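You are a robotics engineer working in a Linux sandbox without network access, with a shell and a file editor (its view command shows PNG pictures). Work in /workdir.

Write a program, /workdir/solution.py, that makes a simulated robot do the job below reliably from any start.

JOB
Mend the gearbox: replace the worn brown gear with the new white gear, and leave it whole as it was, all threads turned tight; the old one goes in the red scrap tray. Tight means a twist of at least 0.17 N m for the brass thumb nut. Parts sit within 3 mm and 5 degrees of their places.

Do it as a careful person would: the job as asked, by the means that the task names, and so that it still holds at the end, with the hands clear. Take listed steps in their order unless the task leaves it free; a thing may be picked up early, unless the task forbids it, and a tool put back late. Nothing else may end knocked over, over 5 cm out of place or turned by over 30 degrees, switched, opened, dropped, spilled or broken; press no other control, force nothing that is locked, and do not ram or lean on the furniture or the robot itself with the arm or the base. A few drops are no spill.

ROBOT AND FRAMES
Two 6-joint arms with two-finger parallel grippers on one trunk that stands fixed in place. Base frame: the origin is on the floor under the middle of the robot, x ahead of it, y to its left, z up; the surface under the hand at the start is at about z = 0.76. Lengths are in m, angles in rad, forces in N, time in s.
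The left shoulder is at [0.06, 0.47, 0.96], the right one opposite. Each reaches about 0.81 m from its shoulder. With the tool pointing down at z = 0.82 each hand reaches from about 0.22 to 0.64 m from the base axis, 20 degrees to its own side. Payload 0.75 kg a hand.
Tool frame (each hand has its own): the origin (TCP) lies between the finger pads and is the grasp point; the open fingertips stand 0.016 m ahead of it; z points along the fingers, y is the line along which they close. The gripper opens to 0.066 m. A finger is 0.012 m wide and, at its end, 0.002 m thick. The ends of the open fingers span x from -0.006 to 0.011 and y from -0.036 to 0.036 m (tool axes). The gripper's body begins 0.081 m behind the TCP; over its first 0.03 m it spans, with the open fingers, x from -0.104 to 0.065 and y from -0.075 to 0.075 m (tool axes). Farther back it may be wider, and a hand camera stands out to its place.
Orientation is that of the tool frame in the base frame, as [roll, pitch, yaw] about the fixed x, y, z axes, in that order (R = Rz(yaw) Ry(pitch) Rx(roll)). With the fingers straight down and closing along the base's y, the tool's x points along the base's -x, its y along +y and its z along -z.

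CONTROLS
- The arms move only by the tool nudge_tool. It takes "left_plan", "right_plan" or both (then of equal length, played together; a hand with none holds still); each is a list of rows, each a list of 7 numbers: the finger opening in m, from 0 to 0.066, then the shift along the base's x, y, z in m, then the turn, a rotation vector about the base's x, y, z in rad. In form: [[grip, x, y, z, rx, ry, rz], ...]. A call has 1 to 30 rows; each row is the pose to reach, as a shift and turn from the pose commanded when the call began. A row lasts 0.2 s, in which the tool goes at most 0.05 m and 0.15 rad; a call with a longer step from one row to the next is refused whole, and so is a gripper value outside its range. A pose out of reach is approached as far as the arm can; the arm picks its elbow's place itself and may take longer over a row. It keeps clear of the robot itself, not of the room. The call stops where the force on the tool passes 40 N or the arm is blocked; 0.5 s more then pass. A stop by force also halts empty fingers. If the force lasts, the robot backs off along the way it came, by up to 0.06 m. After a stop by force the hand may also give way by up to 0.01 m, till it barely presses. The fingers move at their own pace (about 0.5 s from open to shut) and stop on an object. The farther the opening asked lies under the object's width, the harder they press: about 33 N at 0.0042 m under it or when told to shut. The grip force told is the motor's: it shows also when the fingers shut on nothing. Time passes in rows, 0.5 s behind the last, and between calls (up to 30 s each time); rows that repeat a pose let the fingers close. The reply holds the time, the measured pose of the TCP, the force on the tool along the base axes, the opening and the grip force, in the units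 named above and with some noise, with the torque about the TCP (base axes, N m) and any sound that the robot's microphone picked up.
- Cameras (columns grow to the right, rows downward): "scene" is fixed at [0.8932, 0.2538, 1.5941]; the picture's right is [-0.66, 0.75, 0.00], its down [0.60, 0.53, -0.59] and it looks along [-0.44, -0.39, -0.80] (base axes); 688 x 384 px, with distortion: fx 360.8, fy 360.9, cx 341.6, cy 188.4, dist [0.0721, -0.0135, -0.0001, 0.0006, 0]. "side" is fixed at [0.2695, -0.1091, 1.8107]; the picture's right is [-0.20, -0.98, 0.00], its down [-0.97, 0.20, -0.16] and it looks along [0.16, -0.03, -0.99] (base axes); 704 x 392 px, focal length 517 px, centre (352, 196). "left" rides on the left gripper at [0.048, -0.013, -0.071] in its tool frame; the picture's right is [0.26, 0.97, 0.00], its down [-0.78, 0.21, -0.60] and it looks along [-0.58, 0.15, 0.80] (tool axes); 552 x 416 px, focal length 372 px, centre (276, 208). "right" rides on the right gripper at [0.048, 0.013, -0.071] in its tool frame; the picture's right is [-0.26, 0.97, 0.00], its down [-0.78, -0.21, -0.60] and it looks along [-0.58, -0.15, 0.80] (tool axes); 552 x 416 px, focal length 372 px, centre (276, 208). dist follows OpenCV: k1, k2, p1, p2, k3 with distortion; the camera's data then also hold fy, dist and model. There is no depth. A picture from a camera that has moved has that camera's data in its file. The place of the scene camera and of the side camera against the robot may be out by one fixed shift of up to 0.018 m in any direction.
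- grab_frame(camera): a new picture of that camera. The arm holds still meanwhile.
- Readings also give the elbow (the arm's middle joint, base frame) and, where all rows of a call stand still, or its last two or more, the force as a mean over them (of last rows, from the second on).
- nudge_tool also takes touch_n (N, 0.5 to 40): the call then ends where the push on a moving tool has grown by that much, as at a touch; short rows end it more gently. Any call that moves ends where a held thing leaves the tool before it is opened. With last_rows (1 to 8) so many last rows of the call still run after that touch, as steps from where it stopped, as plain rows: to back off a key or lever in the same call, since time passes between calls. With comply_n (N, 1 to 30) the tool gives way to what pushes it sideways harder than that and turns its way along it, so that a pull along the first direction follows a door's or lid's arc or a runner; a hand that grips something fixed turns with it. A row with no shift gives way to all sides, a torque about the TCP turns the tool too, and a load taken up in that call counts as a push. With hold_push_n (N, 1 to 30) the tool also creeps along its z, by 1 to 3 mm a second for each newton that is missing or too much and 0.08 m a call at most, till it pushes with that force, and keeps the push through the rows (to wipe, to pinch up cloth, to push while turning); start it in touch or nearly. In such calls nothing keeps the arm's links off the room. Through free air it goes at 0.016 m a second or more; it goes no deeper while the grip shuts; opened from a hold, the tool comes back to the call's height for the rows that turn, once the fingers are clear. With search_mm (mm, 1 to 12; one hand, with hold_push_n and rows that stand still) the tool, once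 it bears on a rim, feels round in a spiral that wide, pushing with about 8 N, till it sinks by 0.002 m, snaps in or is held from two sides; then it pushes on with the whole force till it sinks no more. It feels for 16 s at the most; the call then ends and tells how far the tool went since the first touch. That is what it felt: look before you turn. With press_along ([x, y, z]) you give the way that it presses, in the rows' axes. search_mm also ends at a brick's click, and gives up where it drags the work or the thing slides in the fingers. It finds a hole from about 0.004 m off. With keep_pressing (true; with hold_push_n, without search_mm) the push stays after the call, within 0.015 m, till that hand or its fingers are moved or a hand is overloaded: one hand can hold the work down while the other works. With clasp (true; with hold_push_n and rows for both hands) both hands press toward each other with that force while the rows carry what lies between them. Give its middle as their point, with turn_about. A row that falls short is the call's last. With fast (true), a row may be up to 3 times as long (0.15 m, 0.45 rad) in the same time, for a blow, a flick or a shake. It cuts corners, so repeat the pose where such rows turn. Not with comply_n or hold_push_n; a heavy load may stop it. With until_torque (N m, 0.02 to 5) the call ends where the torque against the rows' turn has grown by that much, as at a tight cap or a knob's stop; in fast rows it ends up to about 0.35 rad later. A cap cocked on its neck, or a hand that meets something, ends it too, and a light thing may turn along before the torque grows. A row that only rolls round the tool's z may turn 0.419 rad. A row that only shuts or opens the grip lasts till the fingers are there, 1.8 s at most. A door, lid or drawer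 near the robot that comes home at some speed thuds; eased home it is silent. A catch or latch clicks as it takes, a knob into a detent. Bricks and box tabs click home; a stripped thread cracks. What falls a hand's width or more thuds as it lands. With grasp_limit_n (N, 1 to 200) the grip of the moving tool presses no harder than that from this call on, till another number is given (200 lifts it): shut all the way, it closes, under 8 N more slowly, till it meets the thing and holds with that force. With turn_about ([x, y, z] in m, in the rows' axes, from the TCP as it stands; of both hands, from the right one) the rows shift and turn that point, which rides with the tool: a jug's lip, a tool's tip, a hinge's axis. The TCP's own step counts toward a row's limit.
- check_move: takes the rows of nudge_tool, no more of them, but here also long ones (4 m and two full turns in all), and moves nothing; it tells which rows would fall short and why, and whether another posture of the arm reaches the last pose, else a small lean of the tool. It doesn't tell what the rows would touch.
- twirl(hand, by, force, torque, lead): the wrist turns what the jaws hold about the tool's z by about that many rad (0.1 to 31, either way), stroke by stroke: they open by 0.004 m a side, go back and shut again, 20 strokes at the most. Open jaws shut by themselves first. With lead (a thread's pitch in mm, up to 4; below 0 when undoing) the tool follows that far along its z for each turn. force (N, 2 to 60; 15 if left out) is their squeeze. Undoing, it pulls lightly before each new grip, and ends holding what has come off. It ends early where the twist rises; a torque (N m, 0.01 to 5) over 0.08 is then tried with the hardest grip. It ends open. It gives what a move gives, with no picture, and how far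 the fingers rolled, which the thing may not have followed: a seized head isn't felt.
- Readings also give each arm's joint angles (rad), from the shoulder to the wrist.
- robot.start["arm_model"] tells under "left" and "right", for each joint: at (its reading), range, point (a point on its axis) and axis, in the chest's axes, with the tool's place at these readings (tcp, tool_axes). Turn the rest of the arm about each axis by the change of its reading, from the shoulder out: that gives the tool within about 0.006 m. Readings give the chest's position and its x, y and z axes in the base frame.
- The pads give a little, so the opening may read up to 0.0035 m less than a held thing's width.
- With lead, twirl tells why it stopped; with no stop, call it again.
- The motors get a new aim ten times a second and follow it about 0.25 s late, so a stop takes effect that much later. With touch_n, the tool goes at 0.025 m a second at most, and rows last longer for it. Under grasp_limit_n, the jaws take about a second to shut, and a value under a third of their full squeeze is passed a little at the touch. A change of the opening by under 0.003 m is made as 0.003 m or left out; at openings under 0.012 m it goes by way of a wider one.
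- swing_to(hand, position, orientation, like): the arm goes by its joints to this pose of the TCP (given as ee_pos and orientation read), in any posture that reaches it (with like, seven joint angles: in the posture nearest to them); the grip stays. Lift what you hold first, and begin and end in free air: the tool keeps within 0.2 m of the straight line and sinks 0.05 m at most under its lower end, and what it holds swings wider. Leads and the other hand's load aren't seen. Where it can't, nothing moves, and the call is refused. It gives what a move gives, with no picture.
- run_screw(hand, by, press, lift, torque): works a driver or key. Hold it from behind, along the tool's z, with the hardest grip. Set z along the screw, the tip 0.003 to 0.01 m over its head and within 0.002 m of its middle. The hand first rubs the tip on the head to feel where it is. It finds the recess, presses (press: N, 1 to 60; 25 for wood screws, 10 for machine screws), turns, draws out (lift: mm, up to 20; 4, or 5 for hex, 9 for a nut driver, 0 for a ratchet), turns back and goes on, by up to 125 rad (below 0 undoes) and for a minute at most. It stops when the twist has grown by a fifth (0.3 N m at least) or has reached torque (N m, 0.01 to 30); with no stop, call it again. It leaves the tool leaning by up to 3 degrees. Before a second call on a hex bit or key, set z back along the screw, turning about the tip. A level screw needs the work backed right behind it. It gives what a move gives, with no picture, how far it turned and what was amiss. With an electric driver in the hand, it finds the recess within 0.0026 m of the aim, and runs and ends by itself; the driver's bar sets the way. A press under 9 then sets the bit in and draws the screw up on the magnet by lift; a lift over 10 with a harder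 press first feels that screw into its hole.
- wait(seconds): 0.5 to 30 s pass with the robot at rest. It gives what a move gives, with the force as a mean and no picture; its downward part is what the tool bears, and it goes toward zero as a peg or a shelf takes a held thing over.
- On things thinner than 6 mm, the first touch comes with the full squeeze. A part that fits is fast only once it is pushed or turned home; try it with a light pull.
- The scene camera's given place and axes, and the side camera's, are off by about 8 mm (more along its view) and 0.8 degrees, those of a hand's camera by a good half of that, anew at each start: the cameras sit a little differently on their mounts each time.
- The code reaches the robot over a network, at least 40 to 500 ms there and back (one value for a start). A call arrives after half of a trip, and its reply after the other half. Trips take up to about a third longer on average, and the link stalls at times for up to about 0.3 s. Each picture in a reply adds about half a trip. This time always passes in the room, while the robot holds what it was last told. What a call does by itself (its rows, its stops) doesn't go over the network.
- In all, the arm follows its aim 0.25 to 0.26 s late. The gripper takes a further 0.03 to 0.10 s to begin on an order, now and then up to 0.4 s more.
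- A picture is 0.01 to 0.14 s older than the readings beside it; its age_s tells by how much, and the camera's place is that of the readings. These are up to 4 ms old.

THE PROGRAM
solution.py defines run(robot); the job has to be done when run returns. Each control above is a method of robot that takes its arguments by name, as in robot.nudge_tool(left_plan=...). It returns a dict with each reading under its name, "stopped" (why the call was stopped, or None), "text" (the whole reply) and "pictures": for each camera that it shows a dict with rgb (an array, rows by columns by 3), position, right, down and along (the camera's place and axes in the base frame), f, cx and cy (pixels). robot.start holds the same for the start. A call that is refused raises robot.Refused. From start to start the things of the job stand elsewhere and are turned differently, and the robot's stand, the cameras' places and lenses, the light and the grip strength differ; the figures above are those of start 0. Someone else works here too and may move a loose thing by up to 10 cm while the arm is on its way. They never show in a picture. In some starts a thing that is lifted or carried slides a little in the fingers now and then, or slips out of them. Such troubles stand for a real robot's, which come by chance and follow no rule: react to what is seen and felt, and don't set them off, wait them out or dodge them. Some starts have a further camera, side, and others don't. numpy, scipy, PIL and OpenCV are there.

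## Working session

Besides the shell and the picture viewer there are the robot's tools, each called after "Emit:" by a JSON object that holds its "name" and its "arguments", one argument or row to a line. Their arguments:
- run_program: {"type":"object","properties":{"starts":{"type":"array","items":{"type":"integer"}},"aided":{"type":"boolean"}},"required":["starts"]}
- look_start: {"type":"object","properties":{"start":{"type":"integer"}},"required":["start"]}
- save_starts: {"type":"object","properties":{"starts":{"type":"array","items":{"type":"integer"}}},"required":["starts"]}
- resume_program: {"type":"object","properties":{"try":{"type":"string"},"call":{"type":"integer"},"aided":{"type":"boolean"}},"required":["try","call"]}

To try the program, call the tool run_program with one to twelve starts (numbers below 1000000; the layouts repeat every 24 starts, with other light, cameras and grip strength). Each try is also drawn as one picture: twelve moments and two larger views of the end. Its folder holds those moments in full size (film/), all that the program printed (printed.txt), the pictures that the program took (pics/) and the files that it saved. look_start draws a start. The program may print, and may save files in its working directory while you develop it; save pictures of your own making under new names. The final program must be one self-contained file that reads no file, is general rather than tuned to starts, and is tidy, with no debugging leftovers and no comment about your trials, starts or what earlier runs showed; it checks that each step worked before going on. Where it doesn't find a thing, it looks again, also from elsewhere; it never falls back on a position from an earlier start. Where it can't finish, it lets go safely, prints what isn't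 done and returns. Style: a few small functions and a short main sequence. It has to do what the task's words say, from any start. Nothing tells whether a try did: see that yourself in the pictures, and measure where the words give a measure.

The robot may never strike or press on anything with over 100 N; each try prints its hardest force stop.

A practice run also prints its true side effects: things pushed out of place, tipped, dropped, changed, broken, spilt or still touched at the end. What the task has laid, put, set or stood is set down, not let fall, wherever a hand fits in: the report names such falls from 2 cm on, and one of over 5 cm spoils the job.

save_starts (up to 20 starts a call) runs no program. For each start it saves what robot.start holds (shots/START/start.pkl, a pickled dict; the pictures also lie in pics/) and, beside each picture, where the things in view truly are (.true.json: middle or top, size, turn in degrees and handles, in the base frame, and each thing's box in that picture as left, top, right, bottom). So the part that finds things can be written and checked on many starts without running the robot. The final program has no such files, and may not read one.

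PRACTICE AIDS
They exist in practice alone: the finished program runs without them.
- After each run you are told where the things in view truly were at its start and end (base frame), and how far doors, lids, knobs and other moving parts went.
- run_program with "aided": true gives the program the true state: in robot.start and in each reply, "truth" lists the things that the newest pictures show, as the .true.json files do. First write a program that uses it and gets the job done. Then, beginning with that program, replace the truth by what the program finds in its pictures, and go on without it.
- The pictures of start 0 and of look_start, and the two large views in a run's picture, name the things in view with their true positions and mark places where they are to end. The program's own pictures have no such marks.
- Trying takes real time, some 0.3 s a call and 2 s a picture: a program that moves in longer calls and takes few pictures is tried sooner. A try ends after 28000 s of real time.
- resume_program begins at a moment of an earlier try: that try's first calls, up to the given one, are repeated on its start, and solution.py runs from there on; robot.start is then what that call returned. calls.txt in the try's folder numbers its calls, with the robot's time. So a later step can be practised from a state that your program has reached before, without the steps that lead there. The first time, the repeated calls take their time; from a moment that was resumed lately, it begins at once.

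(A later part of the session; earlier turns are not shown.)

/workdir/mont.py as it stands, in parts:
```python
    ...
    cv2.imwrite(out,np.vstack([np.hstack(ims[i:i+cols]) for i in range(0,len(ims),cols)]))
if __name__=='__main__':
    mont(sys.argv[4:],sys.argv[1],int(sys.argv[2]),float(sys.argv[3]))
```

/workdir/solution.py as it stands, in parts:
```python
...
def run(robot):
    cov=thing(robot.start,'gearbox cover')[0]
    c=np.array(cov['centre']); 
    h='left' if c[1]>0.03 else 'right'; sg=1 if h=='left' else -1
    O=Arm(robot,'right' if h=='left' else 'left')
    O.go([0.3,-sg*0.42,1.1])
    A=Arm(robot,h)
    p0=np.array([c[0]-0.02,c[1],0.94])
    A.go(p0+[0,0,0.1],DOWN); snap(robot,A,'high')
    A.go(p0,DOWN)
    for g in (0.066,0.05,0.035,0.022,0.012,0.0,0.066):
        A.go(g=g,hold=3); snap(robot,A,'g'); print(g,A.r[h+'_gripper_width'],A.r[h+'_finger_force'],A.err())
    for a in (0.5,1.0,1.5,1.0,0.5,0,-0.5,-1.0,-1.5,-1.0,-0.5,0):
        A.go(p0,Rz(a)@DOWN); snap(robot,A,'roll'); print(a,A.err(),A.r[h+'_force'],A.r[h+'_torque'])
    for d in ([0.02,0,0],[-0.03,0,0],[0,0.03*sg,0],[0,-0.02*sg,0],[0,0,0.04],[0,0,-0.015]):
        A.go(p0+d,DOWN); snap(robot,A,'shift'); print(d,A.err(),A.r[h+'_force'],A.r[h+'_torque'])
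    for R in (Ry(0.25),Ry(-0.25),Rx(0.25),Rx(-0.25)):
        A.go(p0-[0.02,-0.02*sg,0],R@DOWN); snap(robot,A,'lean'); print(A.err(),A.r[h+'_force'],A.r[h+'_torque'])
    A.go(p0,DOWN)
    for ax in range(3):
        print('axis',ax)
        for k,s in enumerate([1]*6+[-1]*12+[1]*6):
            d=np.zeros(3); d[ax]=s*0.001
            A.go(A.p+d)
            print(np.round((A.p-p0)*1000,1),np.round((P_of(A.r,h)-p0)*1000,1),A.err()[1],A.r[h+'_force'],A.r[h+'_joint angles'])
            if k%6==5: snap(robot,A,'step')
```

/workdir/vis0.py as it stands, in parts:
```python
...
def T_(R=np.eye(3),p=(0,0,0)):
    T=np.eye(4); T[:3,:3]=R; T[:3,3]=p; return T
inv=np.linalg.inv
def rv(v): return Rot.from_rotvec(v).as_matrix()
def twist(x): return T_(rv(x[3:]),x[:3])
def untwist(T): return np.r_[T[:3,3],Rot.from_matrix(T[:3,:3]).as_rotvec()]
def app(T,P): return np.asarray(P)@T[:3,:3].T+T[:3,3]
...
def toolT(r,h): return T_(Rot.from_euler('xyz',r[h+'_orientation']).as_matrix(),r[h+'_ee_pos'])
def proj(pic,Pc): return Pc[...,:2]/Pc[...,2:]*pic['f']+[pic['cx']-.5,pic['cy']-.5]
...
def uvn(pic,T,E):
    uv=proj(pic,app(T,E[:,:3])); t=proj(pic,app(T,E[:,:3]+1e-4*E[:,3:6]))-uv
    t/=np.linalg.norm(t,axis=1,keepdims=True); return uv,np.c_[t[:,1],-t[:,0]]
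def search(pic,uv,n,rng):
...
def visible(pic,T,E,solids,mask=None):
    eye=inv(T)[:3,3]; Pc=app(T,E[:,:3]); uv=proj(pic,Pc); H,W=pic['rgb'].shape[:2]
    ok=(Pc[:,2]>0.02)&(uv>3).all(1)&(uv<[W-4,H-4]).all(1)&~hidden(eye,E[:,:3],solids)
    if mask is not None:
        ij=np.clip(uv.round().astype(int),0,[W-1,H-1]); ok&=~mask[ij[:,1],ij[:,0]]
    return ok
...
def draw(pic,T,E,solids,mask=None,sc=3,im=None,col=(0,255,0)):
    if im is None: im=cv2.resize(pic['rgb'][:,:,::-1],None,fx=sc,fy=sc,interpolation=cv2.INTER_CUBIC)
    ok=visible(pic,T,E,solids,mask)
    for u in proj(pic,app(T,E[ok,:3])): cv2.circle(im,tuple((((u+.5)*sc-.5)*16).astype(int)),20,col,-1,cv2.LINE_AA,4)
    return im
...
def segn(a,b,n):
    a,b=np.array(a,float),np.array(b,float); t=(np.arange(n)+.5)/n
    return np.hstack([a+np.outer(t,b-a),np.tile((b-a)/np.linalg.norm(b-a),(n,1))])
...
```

```bash
cd /workdir; cat > /tmp/k3.py <<'E'
import sys; sys.path.insert(0,'/workdir')
from vis0 import *
import pickle
from scipy.optimize import least_squares
np.set_printoptions(precision=2,suppress=True,linewidth=160)
LL=pickle.load(open('/tmp/LL.pkl','rb')); XX=pickle.load(open('/tmp/X.pkl','rb'))
par=dict(t0y=.0005,t0z=.014,t1y=.0005,t1z=.014,i0x=-.0015,i0y=.0005,i1x=-.0075,i1y=.0005,o0x=.0098,o0y=.0025,o1x=.024,o1y=.013,n0x=.0098,n0y=.0005,n1x=.019,n1y=.0005)
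def model(p,w,cy):
    g=type('g',(),p); E=[]
    for s in(1,-1):
        P=lambda x,y,z:(x,s*(w/2+y),z)
        E+=[segn(P(.0005,g.t0y,g.t0z),P(.008,g.t1y,g.t1z),8),segn(P(g.o0x,g.o0y,.012),P(g.o1x,g.o1y,-.035),30)]
        if s*cy<w/2-0.002: E+=[segn(P(g.i0x,g.i0y,.012),P(g.i1x,g.i1y,-.035),30)]
        else: E+=[segn(P(g.n0x,g.n0y,.012),P(g.n1x,g.n1y,-.035),30)]
    return np.vstack(E)
groups=[]
for run in XX:
    L=[e for e in LL if e['run']==run]; h=L[0]['h']
    groups.append(dict(X0=XX[run],X=XX[run].copy(),sig=(.0003,.002),obs=[(e['pic'],e['r'][h+'_gripper_width']) for e in L[1:6]+L[8:11]]))
if __name__=='__main__':
    ims=[]
    for g in groups:
        for pic,w in (g['obs'][0],g['obs'][3]):
            im=draw(pic,inv(g['X']),model(par,w,g['X'][1,3]),[],sc=2,col=(0,0,255)); ims.append(im)
    free=list(par)
    for rng in (20,14,10,6,4,3,2,2):
        data=[]
        for g in groups:
            for pic,w in g['obs']:
                E=model(par,w,g['X0'][1,3]); T=inv(g['X']); ok=visible(pic,T,E,[]); uv,n=uvn(pic,T,E[ok]); off,gr=search(pic,uv,n,rng)
                data.append((groups.index(g),pic,w,ok,uv+off[:,None]*n,n,np.clip((gr-.2)/.8,0,1)))
        p0=np.array([par[k] for k in free])
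        def res(x):
            p=dict(zip(free,x[:len(free)])); o=[]; D=x[len(free):].reshape(-1,6)
            for k,pic,w,ok,tgt,n,wt in data:
                g=groups[k]; E=model(p,w,g['X0'][1,3])[ok]
                o.append(((proj(pic,app(inv(g['X0']@twist(D[k])),E[:,:3]))-tgt)*n).sum(1)*wt)
            return np.concatenate(o+[(D[k]/np.repeat(g['sig'],3)) for k,g in enumerate(groups)]+[(x[:len(free)]-p0)/.003])
        r=least_squares(res,np.r_[p0,np.concatenate([untwist(inv(g['X0'])@g['X']) for g in groups])],loss='cauchy',f_scale=max(.5,rng/4),x_scale=1e-3)
        par=dict(zip(free,r.x))
        for k,g in enumerate(groups): g['X']=g['X0']@twist(r.x[len(free):].reshape(-1,6)[k])
        print(rng,np.median(abs(r.fun)),{k:round(float(v)*1000,2) for k,v in par.items()},r.x[len(free):]*1000)
    i=0
    for g in groups:
        for pic,w in (g['obs'][0],g['obs'][3]):
            draw(pic,inv(g['X']),model(par,w,g['X'][1,3]),[],sc=2,im=ims[i]); i+=1
    cv2.imwrite('v/a.png',np.vstack([np.hstack(ims[:2]),np.hstack(ims[2:])]))
    pickle.dump((par,[g['X'] for g in groups]),open('/tmp/fing.pkl','wb'))
E
python3 /tmp/k3.py
```

```text
Traceback (most recent call last):
  File "/tmp/k3.py", line 31, in <module>
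    data.append((groups.index(g),pic,w,ok,uv+off[:,None]*n,n,np.clip((gr-.2)/.8,0,1)))
                 ~~~~~~~~~~~~^^^
ValueError: The truth value of an array with more than one element is ambiguous. Use a.any() or a.all()
```

View /workdir/v/a.png

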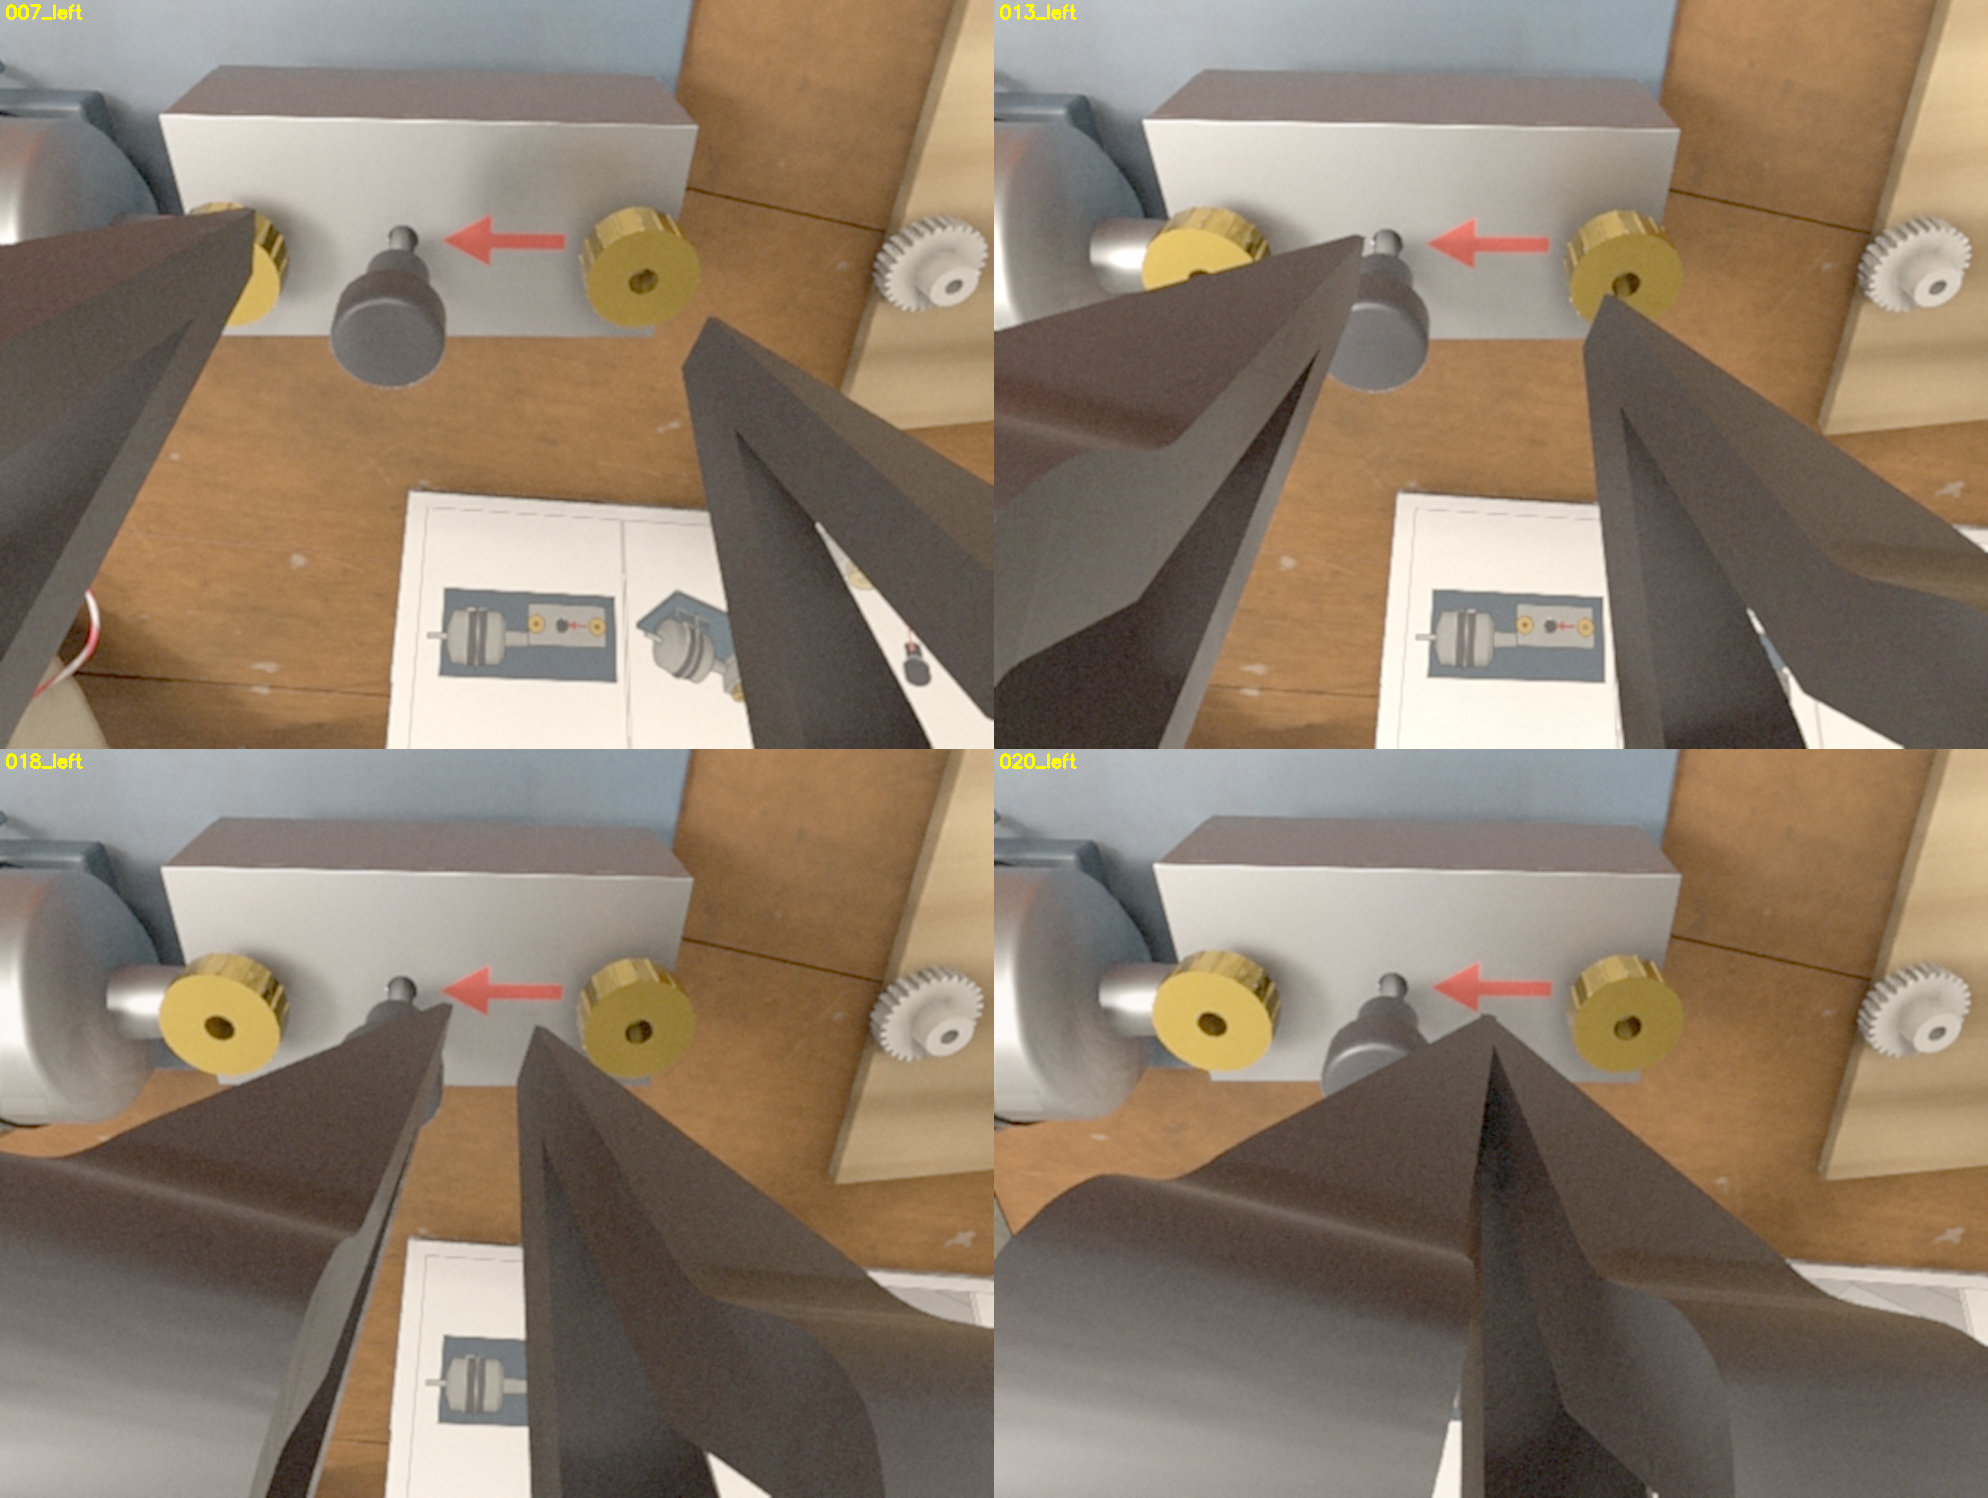

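```bash
cd /workdir; python3 - <<'E'
s=open('/tmp/k3.py').read()
s=s.replace("        for g in groups:\n            for pic,w in g['obs']:","        for gi,g in enumerate(groups):\n            for pic,w in g['obs']:").replace("groups.index(g)","gi")
s=s.replace("g['X0']@twist(D[k])","twist(D[k])@g['X0']").replace("np.repeat(g['sig'],3)","np.array([.0001,.0001,.0005,.001,.001,.03])").replace("untwist(inv(g['X0'])@g['X'])","untwist(g['X']@inv(g['X0']))").replace("g['X0']@twist(r.x[len(free):].reshape(-1,6)[k])","twist(r.x[len(free):].reshape(-1,6)[k])@g['X0']")
open('/tmp/k3.py','w').write(s)
E
python3 /tmp/k3.py
```

```text
20 0.2617383141400423 {'t0y': -0.13, 't0z': 15.56, 't1y': 0.06, 't1z': 15.97, 'i0x': -2.17, 'i0y': 0.18, 'i1x': -17.36, 'i1y': 4.07, 'o0x': 9.37, 'o0y': 3.53, 'o1x': 20.73, 'o1y': 19.55, 'n0x': 7.04, 'n0y': -0.56, 'n1x': 11.43, 'n1y': 1.91} [-0.3  -0.5   1.18  2.01  0.66 -4.92  0.65  0.37 -1.48  3.4  -0.64 -4.61]
14 0.18216375717326905 {'t0y': -0.12, 't0z': 15.51, 't1y': 0.06, 't1z': 15.9, 'i0x': -2.33, 'i0y': 0.3, 'i1x': -19.44, 'i1y': 5.0, 'o0x': 9.42, 'o0y': 3.73, 'o1x': 19.12, 'o1y': 23.26, 'n0x': 5.98, 'n0y': -0.5, 'n1x': 2.54, 'n1y': 3.75} [-0.14 -0.51  1.17  0.81  0.75 -5.02  0.79  0.32 -1.63  1.51 -0.74 -9.69]
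10 0.1723607829821561 {'t0y': -0.11, 't0z': 15.04, 't1y': 0.06, 't1z': 15.4, 'i0x': -2.13, 'i0y': 0.27, 'i1x': -19.28, 'i1y': 5.0, 'o0x': 9.47, 'o0y': 3.41, 'o1x': 18.69, 'o1y': 23.95, 'n0x': 4.71, 'n0y': -0.23, 'n1x': -4.67, 'n1y': 4.98} [ -0.06  -0.52   0.72   0.34   0.52  -5.17   0.87   0.3   -2.13   0.63  -0.52 -11.16]
6 0.163454017475348 {'t0y': -0.09, 't0z': 16.79, 't1y': 0.06, 't1z': 17.09, 'i0x': -2.69, 'i0y': 0.43, 'i1x': -19.83, 'i1y': 5.16, 'o0x': 9.88, 'o0y': 4.03, 'o1x': 19.05, 'o1y': 24.73, 'n0x': 5.84, 'n0y': 0.15, 'n1x': -7.58, 'n1y': 5.36} [ -0.02  -0.52   2.42   0.21   0.47  -5.3    0.91   0.3   -0.44   0.76  -0.47 -10.85]
4 0.15937292569056738 {'t0y': -0.08, 't0z': 17.13, 't1y': 0.08, 't1z': 17.43, 'i0x': -2.79, 'i0y': 0.47, 'i1x': -19.94, 'i1y': 5.19, 'o0x': 9.95, 'o0y': 4.18, 'o1x': 19.12, 'o1y': 24.86, 'n0x': 7.33, 'n0y': 0.34, 'n1x': -9.28, 'n1y': 5.37} [ -0.01  -0.52   2.74   0.27   0.49  -5.29   0.92   0.3   -0.11   1.03  -0.49 -10.62]
3 0.14784240274524746 {'t0y': -0.08, 't0z': 17.19, 't1y': 0.08, 't1z': 17.48, 'i0x': -2.78, 'i0y': 0.47, 'i1x': -19.94, 'i1y': 5.19, 'o0x': 9.99, 'o0y': 4.16, 'o1x': 19.14, 'o1y': 24.9, 'n0x': 7.13, 'n0y': 0.5, 'n1x': -9.75, 'n1y': 5.36} [ -0.01  -0.52   2.8    0.24   0.61  -5.35   0.93   0.3   -0.06   1.16  -0.59 -10.43]
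2 0.1430147765258315 {'t0y': -0.07, 't0z': 17.22, 't1y': 0.07, 't1z': 17.51, 'i0x': -2.76, 'i0y': 0.46, 'i1x': -19.98, 'i1y': 5.2, 'o0x': 10.01, 'o0y': 4.13, 'o1x': 19.12, 'o1y': 24.93, 'n0x': 7.05, 'n0y': 0.57, 'n1x': -10.22, 'n1y': 5.39} [ -0.    -0.52   2.83   0.18   1.18  -5.44   0.93   0.3   -0.03   1.25  -0.21 -10.35]
2 0.14543495191042272 {'t0y': -0.07, 't0z': 17.24, 't1y': 0.08, 't1z': 17.51, 'i0x': -2.78, 'i0y': 0.46, 'i1x': -19.99, 'i1y': 5.2, 'o0x': 10.01, 'o0y': 4.13, 'o1x': 19.12, 'o1y': 24.94, 'n0x': 7.09, 'n0y': 0.57, 'n1x': -10.25, 'n1y': 5.39} [ -0.    -0.52   2.83   0.13   1.28  -5.49   0.92   0.3   -0.02   1.18  -0.19 -10.36]
```

View /workdir/v/a.png

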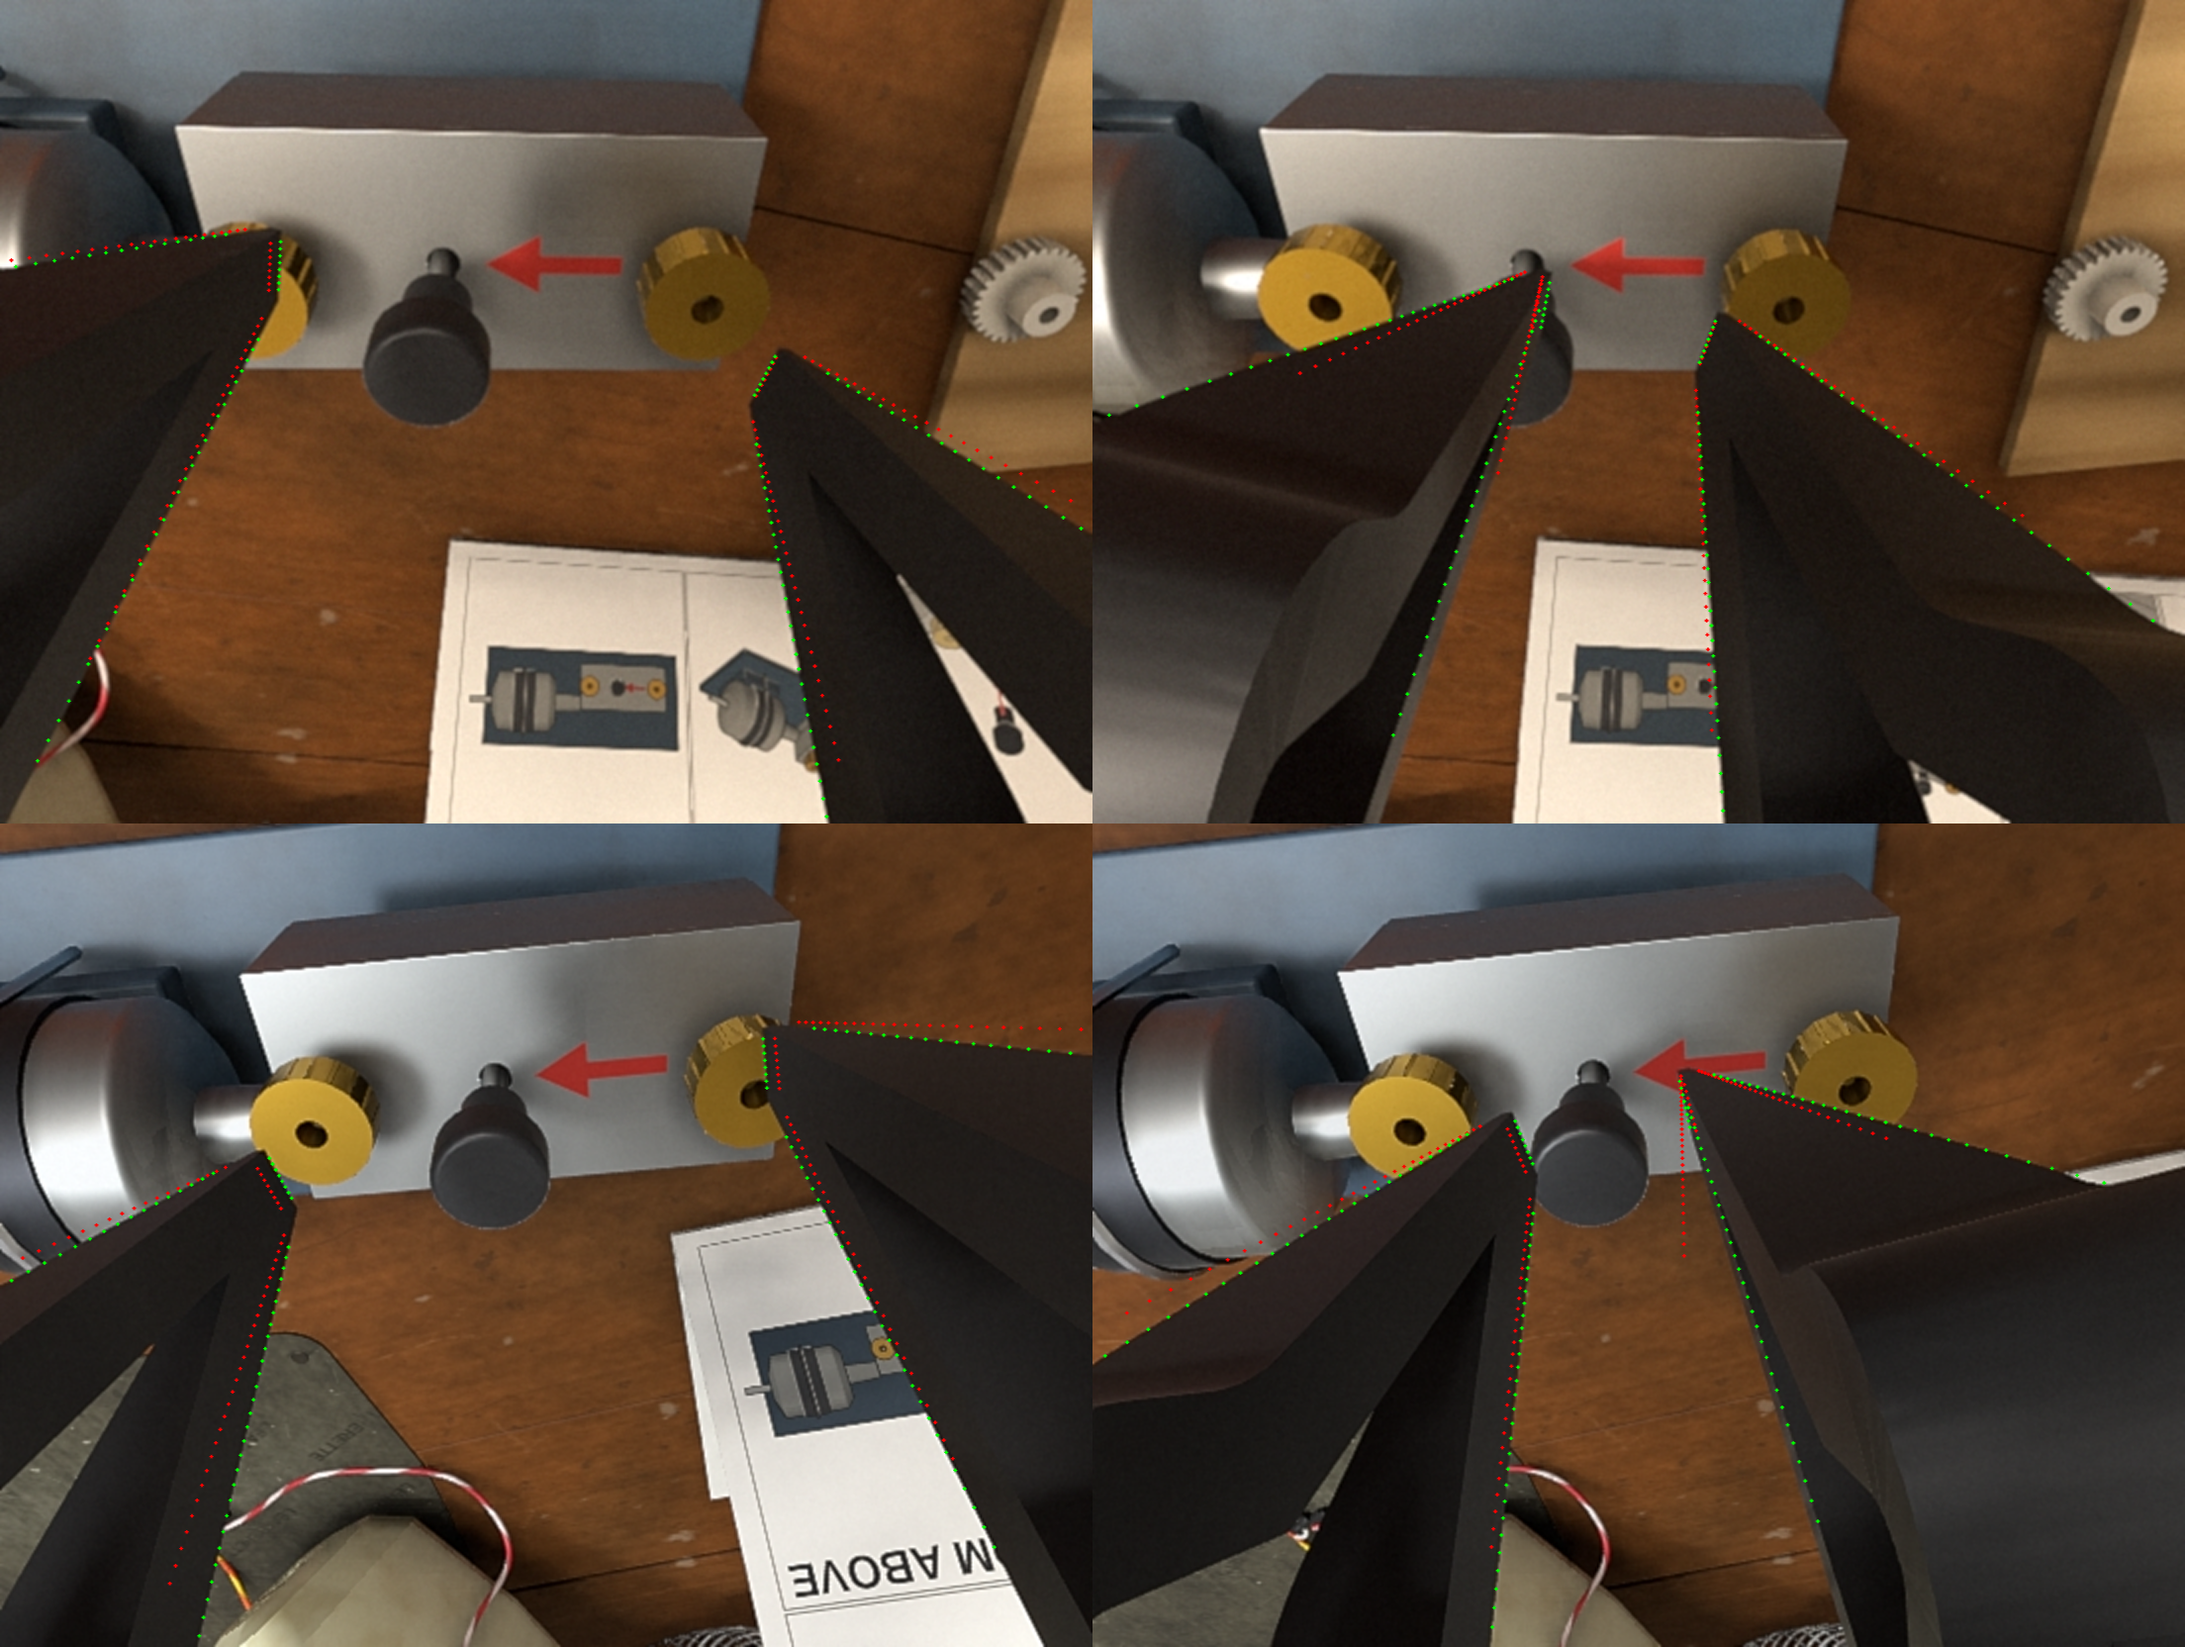

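```bash
cd /workdir; cat >> vis0.py <<'E'
def fk(am,q,jac=False):
    T=np.eye(4); ax=[]
    for j in (0,1,3,4,5,6):
        a=np.array(am['axis'][j]); a/=np.linalg.norm(a); p=np.array(am['point'][j]); R=rv(a*(q[j]-am['at'][j]))
        ax.append((T[:3,:3]@a,app(T,p)))
        T=T@T_(R,p-R@p)
    T=T@T_(Rot.from_matrix(np.array(am['tool_axes']).T).as_matrix(),am['tcp'])
    J=np.array([np.r_[np.cross(a,T[:3,3]-p),a] for a,p in ax]).T
    T=T_(p=[0,0,0.96])@T
    return (T,J) if jac else T
def gap(A,B): return np.r_[B[:3,3]-A[:3,3],Rot.from_matrix(B[:3,:3]@A[:3,:3].T).as_rotvec()]
def ik(am,T,q):
    q=np.array(q,float)
    for _ in range(20):
        A,J=fk(am,q,True); q+=np.insert(np.linalg.solve(J.T@J+1e-6*np.eye(6),J.T@gap(A,T)),2,0)
    return q
E
cat > /tmp/k4.py <<'E'
import sys; sys.path.insert(0,'/workdir')
from vis0 import *
import pickle
np.set_printoptions(precision=1,suppress=True,linewidth=160)
LL=pickle.load(open('/tmp/LL.pkl','rb'))
for run,s in (('004_start1',1),('004_start2',2)):
    L=[e for e in LL if e['run']==run]; h=L[0]['h']
    am=pickle.load(open(f'shots/{s}/start.pkl','rb'))['arm_model'][h]
    for e in L:
        q=np.array(e['r'][h+'_joint angles']); qc=ik(am,T_(e['cmd'][1],e['cmd'][0]),q); qr=ik(am,toolT(e['r'],h),q)
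        _,J=fk(am,q,True); tau=J.T@np.r_[e['r'][h+'_force'],e['r'][h+'_torque']]
        print(e['tag'],np.delete(qc-qr,2)*1000,np.round(tau,2).tolist())
E
python3 /tmp/k4.py
```

```text
high [  6.1 -26.7  51.4  -1.9 -25.8   3.7] [-0.21, 0.38, 0.9, -0.11, 1.26, -0.07]
g [  2.9   2.9 -50.5  -0.1  28.1   2.4] [-0.33, -0.72, -3.68, -0.06, -3.17, -0.07]
g [  2.1   7.6 -60.5   2.   37.    2.6] [-0.66, -0.72, -4.07, -0.17, -3.55, -0.07]
g [  2.6  10.4 -64.4   2.1  29.5   3.1] [-0.62, 1.64, 0.74, -0.19, -0.17, -0.09]
g [  2.4   9.4 -59.5   3.5  27.1   0.7] [-0.2, 1.74, 1.15, 0.04, 0.17, -0.07]
g [  2.4  10.2 -59.6  -1.5  31.3   1. ] [-0.34, -0.6, -2.41, -0.23, -1.97, -0.02]
g [  2.   10.6 -53.9   1.3  22.4   0.4] [-0.1, 0.73, -0.18, 0.02, -0.54, -0.07]
g [  1.9  11.4 -57.3  -0.2  30.7   0.4] [-0.16, 0.94, 0.08, -0.11, -0.47, 0.02]
roll [  1.5  10.8 -54.6   8.   27.9   0.4] [0.05, 0.34, -0.9, 0.07, -1.09, -0.09]
roll [ -1.3  12.1 -35.8  15.    2.5  -1.6] [0.02, 1.39, 3.52, 0.09, 2.69, -0.11]
roll [ -4.2  11.8 -31.3  22.5  -2.   -4.6] [0.25, 1.46, 3.84, 0.2, 2.98, -0.08]
roll [ -4.    6.7 -33.7  20.1   6.6 -12.6] [-0.08, 0.96, 1.5, -0.09, 0.88, 0.1]
roll [ -4.1   5.1 -41.3  10.6  17.9 -11.3] [0.21, 0.69, -0.27, 0.0, -0.69, 0.07]
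roll [ -1.8   6.8 -48.    0.5  23.9  -3.4] [-0.08, 0.34, -1.36, -0.06, -1.57, 0.1]
roll [  1.1   6.4 -48.4  -7.3  22.3   1.1] [0.05, -0.05, -1.66, -0.03, -1.65, 0.09]
roll [  3.4   8.2 -47.5 -16.6  19.1   0.7] [-0.12, 0.6, 0.27, -0.1, -0.11, 0.08]
roll [  6.1   5.6 -19.9 -21.8 -11.7   2.2] [0.16, 1.63, 4.17, -0.01, 3.22, 0.12]
roll [  6.2   4.8 -39.5 -16.1  13.5  12.4] [-0.32, 1.03, 0.51, -0.12, -0.12, -0.1]
roll [  6.5   6.2 -51.4  -8.4  27.8  13.6] [-0.13, -0.48, -2.91, 0.0, -2.64, -0.1]
roll [  5.1   5.6 -52.5  -2.2  32.3   6.9] [0.05, -0.37, -3.56, 0.05, -3.23, -0.13]
shift [ -0.9  42.8 -89.5  -1.7  45.5  -2.4] [0.38, 2.01, 4.22, 0.24, 3.27, 0.07]
shift [  1.9   0.3 -43.5   0.1  28.7   7.5] [-0.09, -0.04, -3.77, 0.05, -3.28, -0.06]
shift [  0.6   4.  -51.1   1.1  32.6  -1. ] [-0.14, 0.17, -2.14, -0.02, -2.01, 0.1]
shift [ -1.4  33.2 -72.9   1.1  35.8   0.3] [0.24, 1.72, 4.18, 0.15, 3.46, -0.09]
shift [ -2.1   6.5 -70.3   1.2  35.8  -5.4] [0.32, 1.91, 0.1, 0.19, -1.09, 0.08]
shift [ -3.    4.  -49.9   1.2  27.8  -6.6] [-0.59, -1.27, -4.14, -0.12, -3.25, 0.08]
lean [ -3.3  27.4 -58.    3.9  27.4  -4. ] [0.65, 1.15, 3.51, -0.03, 2.83, 0.14]
lean [  2.4  -3.9 -27.5  -3.7  12.3   6.5] [-0.1, -0.24, -3.42, -0.28, -2.46, -0.05]
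lean [ -4.3  33.5 -69.    2.7  33.3  -3.5] [-0.46, 1.19, 3.64, 0.09, 2.9, 0.08]
lean [ -0.5  -0.1 -33.9   3.2  20.   -2.9] [-0.37, 0.01, -3.37, 0.11, -2.54, 0.04]
step [ -3.9  33.9 -71.7   1.1  36.7  -2.3] [0.43, 1.11, 3.8, 0.29, 3.11, 0.11]
step [  3.9  10.3 -58.4   1.3  34.3   5.5] [-0.23, 0.59, -1.35, -0.11, -1.68, -0.09]
step [  3.7   3.1 -51.    2.7  31.3   6.1] [-0.58, -0.98, -4.18, -0.28, -3.44, -0.13]
step [ -4.2  25.4 -65.1   2.6  32.9  -2.7] [0.6, 1.22, 3.03, 0.3, 2.2, 0.09]
step [ -3.5   5.7 -48.8   1.3  29.2  -2. ] [0.39, -1.14, -3.85, 0.16, -3.03, 0.1]
step [  4.6  28.8 -69.5   1.9  36.    6. ] [-0.4, 1.3, 3.4, -0.18, 2.57, -0.07]
step [  4.2  31.8 -70.    2.6  35.6   5.7] [-0.28, 1.8, 4.26, -0.12, 3.19, -0.12]
step [ -3.9  10.7 -49.8   4.   30.9  -2.5] [-0.6, -0.63, -2.78, -0.19, -2.34, 0.07]
step [ -2.7  13.6 -72.6   2.7  39.6  -1.2] [0.23, 1.67, 1.11, 0.1, 0.1, 0.03]
step [ -2.6  14.4 -54.3   3.3  32.4  -1.2] [-0.27, -1.63, -3.37, -0.09, -2.35, 0.05]
step [ -1.7  16.9 -53.3   3.3  31.7  -0.3] [0.08, -1.25, -2.67, 0.04, -1.86, -0.0]
step [ -1.3  16.8 -67.8   2.7  35.7   0.2] [0.41, 1.81, 2.39, 0.12, 1.3, -0.02]
high [ -0.8  15.  -41.4   4.4  17.9   5.9] [0.13, 1.96, 4.35, 0.1, 3.71, -0.14]
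g [ -0.5  -7.8 -19.    5.6  13.5   4.5] [-0.35, -1.54, -3.44, -0.12, -2.27, -0.13]
g [ -0.6  -8.7 -17.6   8.2   8.2  -1. ] [-0.05, -0.26, -1.78, 0.03, -1.43, -0.05]
g [ -0.8  -8.3 -18.1   9.5  10.   -1.3] [-0.26, -0.79, -2.24, -0.08, -1.56, -0.05]
g [ -1.   -7.6 -19.   10.7  11.8  -2.7] [-0.21, -0.43, -2.11, -0.04, -1.62, -0.04]
g [ -1.1  -7.8 -18.2  12.2   4.8  -2.1] [-0.6, 0.62, 0.26, -0.17, -0.15, -0.01]
g [ -0.8  -7.2 -18.8  13.1   9.3  -0.8] [-0.22, -0.3, -1.72, -0.1, -1.32, -0.08]
g [ -1.1  -8.6 -16.3  15.3   7.8  -1.3] [-0.25, 0.08, 0.49, -0.03, 0.34, 0.01]
roll [ -1.4  -5.8 -25.    4.   10.7 -13.2] [-0.29, 1.24, 0.93, -0.01, 0.14, 0.11]
roll [ -1.8  -7.  -20.8  -5.    6.2  -7.7] [0.16, 1.16, 1.05, 0.05, 0.29, 0.1]
roll [  0.2  -7.  -19.9 -13.1   5.4  -0.7] [0.17, 0.57, 0.31, 0.03, 0.02, 0.1]
roll [  0.6  -7.1 -19.9  -8.   14.7   7.2] [0.13, -0.98, -3.11, 0.01, -2.23, -0.11]
roll [  0.6  -6.4 -25.5   0.8  15.5   0.2] [-0.23, 0.02, -1.0, -0.08, -0.98, -0.1]
roll [  0.6  -5.2 -26.    4.8   7.2   5.8] [-0.02, 1.03, 1.72, 0.02, 0.94, -0.12]
roll [ -1.1  -5.4 -18.7  15.1   1.6  -0.6] [-0.32, 0.82, 1.3, -0.09, 0.77, -0.09]
roll [ -1.9  -6.   -3.7  16.3 -18.7  -2.4] [-0.08, 1.66, 4.25, -0.05, 2.92, -0.13]
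roll [ -1.9 -11.    5.8  15.7 -26.8  -1.3] [-0.49, 1.35, 3.78, -0.18, 2.7, -0.1]
roll [ -3.7 -14.   10.8  20.7 -17.9 -19.5] [-0.13, -0.73, -1.38, 0.03, -0.91, 0.1]
roll [ -3.9 -13.8  -6.7  16.7  -4.7 -17.5] [-0.37, 0.32, 0.33, -0.02, 0.06, 0.13]
roll [ -3.5 -13.3 -15.9  13.1   9.4 -16.6] [0.03, -0.8, -3.81, 0.12, -2.95, 0.16]
shift [ -5.9  13.  -36.3   9.6  13.4 -10.2] [0.12, 1.34, 4.1, 0.08, 3.15, 0.13]
shift [ -0.9 -17.2  -9.8   8.7   5.3   1.2] [0.03, -0.57, -4.12, -0.14, -3.07, -0.14]
shift [ -5.1   0.3 -25.   10.2   8.6 -11.4] [0.34, 0.85, 2.33, 0.17, 1.53, 0.1]
shift [ -3.4  11.  -34.2   9.8  13.8   1.5] [0.02, 1.15, 3.99, -0.05, 3.11, -0.15]
shift [ -7.6 -21.2 -23.9   9.1   9.4 -10.9] [0.27, 2.81, 1.46, 0.11, -0.25, 0.12]
shift [ -7.6  -0.5  -7.9   9.6   3.3 -10.7] [0.39, -1.79, -2.37, 0.2, -1.1, 0.12]
lean [ -7.8  11.  -28.7  13.6  10.6  -7.1] [0.64, 1.69, 4.22, -0.02, 2.88, 0.14]
lean [ -0.1 -14.2 -11.1   5.6   4.7  -2.4] [0.52, 0.14, -3.26, -0.06, -2.38, -0.07]
lean [ -9.3  10.5 -27.1  18.5   9.4 -21.5] [1.36, 0.99, 3.74, 0.12, 2.32, 0.08]
lean [ -0.2  12.2 -32.8   5.4  13.7   0.2] [-0.81, 0.98, 3.67, 0.1, 2.64, -0.14]
step [-11.8   6.8 -25.9  16.4   3.3 -17. ] [0.02, 1.25, 4.08, 0.04, 3.03, 0.14]
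step [ -3.8 -13.8 -11.7  15.6   4.   -9.2] [-0.31, -0.79, -2.95, -0.23, -2.24, -0.03]
step [  0.1 -21.8  -8.4  12.3   6.2  -5. ] [0.08, -0.69, -4.08, -0.15, -3.19, -0.17]
step [ -7.3  -1.1 -30.3  13.2  11.6 -12.5] [-0.09, 2.2, 3.3, -0.05, 1.77, 0.02]
step [  1.3   8.7 -30.   12.2  11.5  -3.6] [-0.75, 1.48, 4.09, -0.35, 2.89, -0.11]
step [ -8.4  -7.9 -12.5  12.5   7.7 -13.5] [0.41, -1.61, -3.42, 0.12, -2.18, 0.07]
step [ -9.9 -20.3  -8.9  11.8   4.5 -14. ] [0.54, -0.84, -4.35, 0.23, -3.37, 0.11]
step [ -0.7  -3.7 -26.7  12.2   7.8  -5.7] [0.13, 1.75, 2.95, 0.02, 1.66, -0.09]
step [ -0.7  -5.4 -25.7  10.8   8.4  -5.3] [-0.05, 1.9, 2.89, -0.07, 1.59, -0.05]
step [ -1.7  -1.1 -14.8  11.4   6.9  -6.6] [0.23, -1.01, -1.45, 0.02, -0.73, -0.05]
step [ -2.8   1.9 -17.2  12.4  10.5  -8.1] [-0.2, -1.77, -2.51, -0.12, -1.28, -0.05]
step [ -2.7  -1.7 -30.1  11.7  13.4  -7.7] [-0.16, 1.86, 2.41, -0.08, 1.15, -0.06]
```

```bash
cd /workdir; cat > lib1.py <<'E'
import pickle
np.set_printoptions(precision=2,suppress=True,linewidth=170)
DOWN=np.diag([-1.,1,-1])
LOG=[]
def Rz(a): return rv([0,0,a])
def thing(r,name): return [t for t in r['truth'] if t['name']==name and 'centre' in t]
PLAY=np.array([0.011,0.034,0.03,0.006,-0.009,0.012])
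class Hand:
    def __init__(s,robot,h,am=None):
        s.robot=robot; s.h=h; s.r=robot.start; s.am=am or robot.start['arm_model'][h]; s.g=s.r[h+'_gripper_width']
        s.shoulder=np.array(s.am['point'][1])+[0,0,0.96]
    @property
    def T(s): return toolT(s.r,s.h)
    @property
    def q(s): return np.array(s.r[s.h+'_joint angles'])
    @property
    def w(s): return s.r[s.h+'_gripper_width']
    @property
    def F(s): return np.array(s.r[s.h+'_force'])
    def send(s,rows,**kw):
        s.r=s.robot.nudge_tool(**{s.h+'_plan':[[float(s.g)]+[float(x) for x in r] for r in rows]},**kw)
        if s.r['stopped']: print('   stopped:',s.r['stopped'])
        return s.r
    def ramp(s,a,b,step=0.03,turn=0.13):
        a,b=np.array(a,float),np.array(b,float)
        n=int(max(1,np.ceil(np.linalg.norm((b-a)[:3])/step),np.ceil(np.linalg.norm((b-a)[3:])/turn)))
        return [a+(b-a)*k/n for k in range(1,n+1)]
    def by(s,d,step=0.03,hold=1,**kw):
        d=np.r_[d,np.zeros(6-len(d))]
        return s.send(s.ramp(np.zeros(6),d,step)+[d]*hold,**kw)
    def go(s,T,**kw): return s.by(gap(s.T,T),**kw)
    def grip(s,g,**kw):
        s.g=g; return s.send([np.zeros(6)]*2,**kw)
    def fine(s,T,play=1.0):
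        d=gap(s.T,T); J=fk(s.am,ik(s.am,T,s.q),True)[1]; b=d-J@PLAY*play
        return s.send(s.ramp(np.zeros(6),b)+[b]+s.ramp(b,d,0.008)+[d]*2)
    def place(s,T,tol=0.0004,n=5,verbose=False):
        for k in range(n):
            s.fine(T); e=gap(s.T,T)
            if verbose: print('   place',k,e[:3]*1000,np.degrees(e[3:]),s.F)
            if np.linalg.norm(e[:2])<tol and abs(e[2])<3*tol: break
        return k
    def snap(s,tag=''):
        r=s.robot.grab_frame(camera=s.h); pic=r['pictures'][s.h]
        LOG.append(dict(tag=tag,h=s.h,pic=dict(pic),r={k:v for k,v in s.r.items() if k!='pictures'},truth=r.get('truth')))
        pickle.dump(LOG[-1],open(f'log_{len(LOG)-1:03d}.pkl','wb'))
        s.truth=r.get('truth')
        return pic
E
cat vis0.py lib1.py > solution.py; cat >> solution.py <<'E'
def run(robot):
    cov=thing(robot.start,'gearbox cover')[0]
    c=np.array(cov['centre']); 
    h='left' if c[1]>0.03 else 'right'; sg=1 if h=='left' else -1
    O=Hand(robot,'right' if h=='left' else 'left')
    O.go(T_(DOWN,[0.3,-sg*0.42,1.1]))
    A=Hand(robot,h)
    rng=np.random.default_rng(0)
    u=c-A.shoulder; u[2]=0; u/=np.linalg.norm(u)
    for rad in (0.5,0.55,0.575):
        p0=A.shoulder+u*rad; p0[2]=0.94
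        A.go(T_(DOWN,p0+[0,0,0.01]))
        for k in range(3):
            T=T_(DOWN,p0+rng.uniform(-1,1,3)*0.003)
            print('rad',rad); A.place(T,0.0001,4,True)
        r=A.robot.wait(seconds=2); A.r=r; print(' wait',gap(A.T,T)*1000)
        for k in range(4):
            A.by([0,0,-0.005],step=0.0025,touch_n=8); print(' down',gap(T,A.T)*1000,A.F)
        A.place(T,0.0001,2)
        A.by([0,0,-0.02],step=0.003); print(' down20',gap(T,A.T)*1000,A.F)
        A.by([0,0,0.02],step=0.003); print(' up20',gap(T,A.T)*1000,A.F)
    print(A.r['text'])
    A.go(T_(DOWN,[*p0[:2],0.95]))
    for rad in (0.58,0.59,0.6,0.61,0.62):
        p=A.shoulder+u*rad; p[2]=0.87
        r=robot.check_move(**{h+'_plan':[[0.066,*map(float,gap(A.T,T_(DOWN,p)))]]}); print(rad,r['text'])
E
```

```text
(no output)
```

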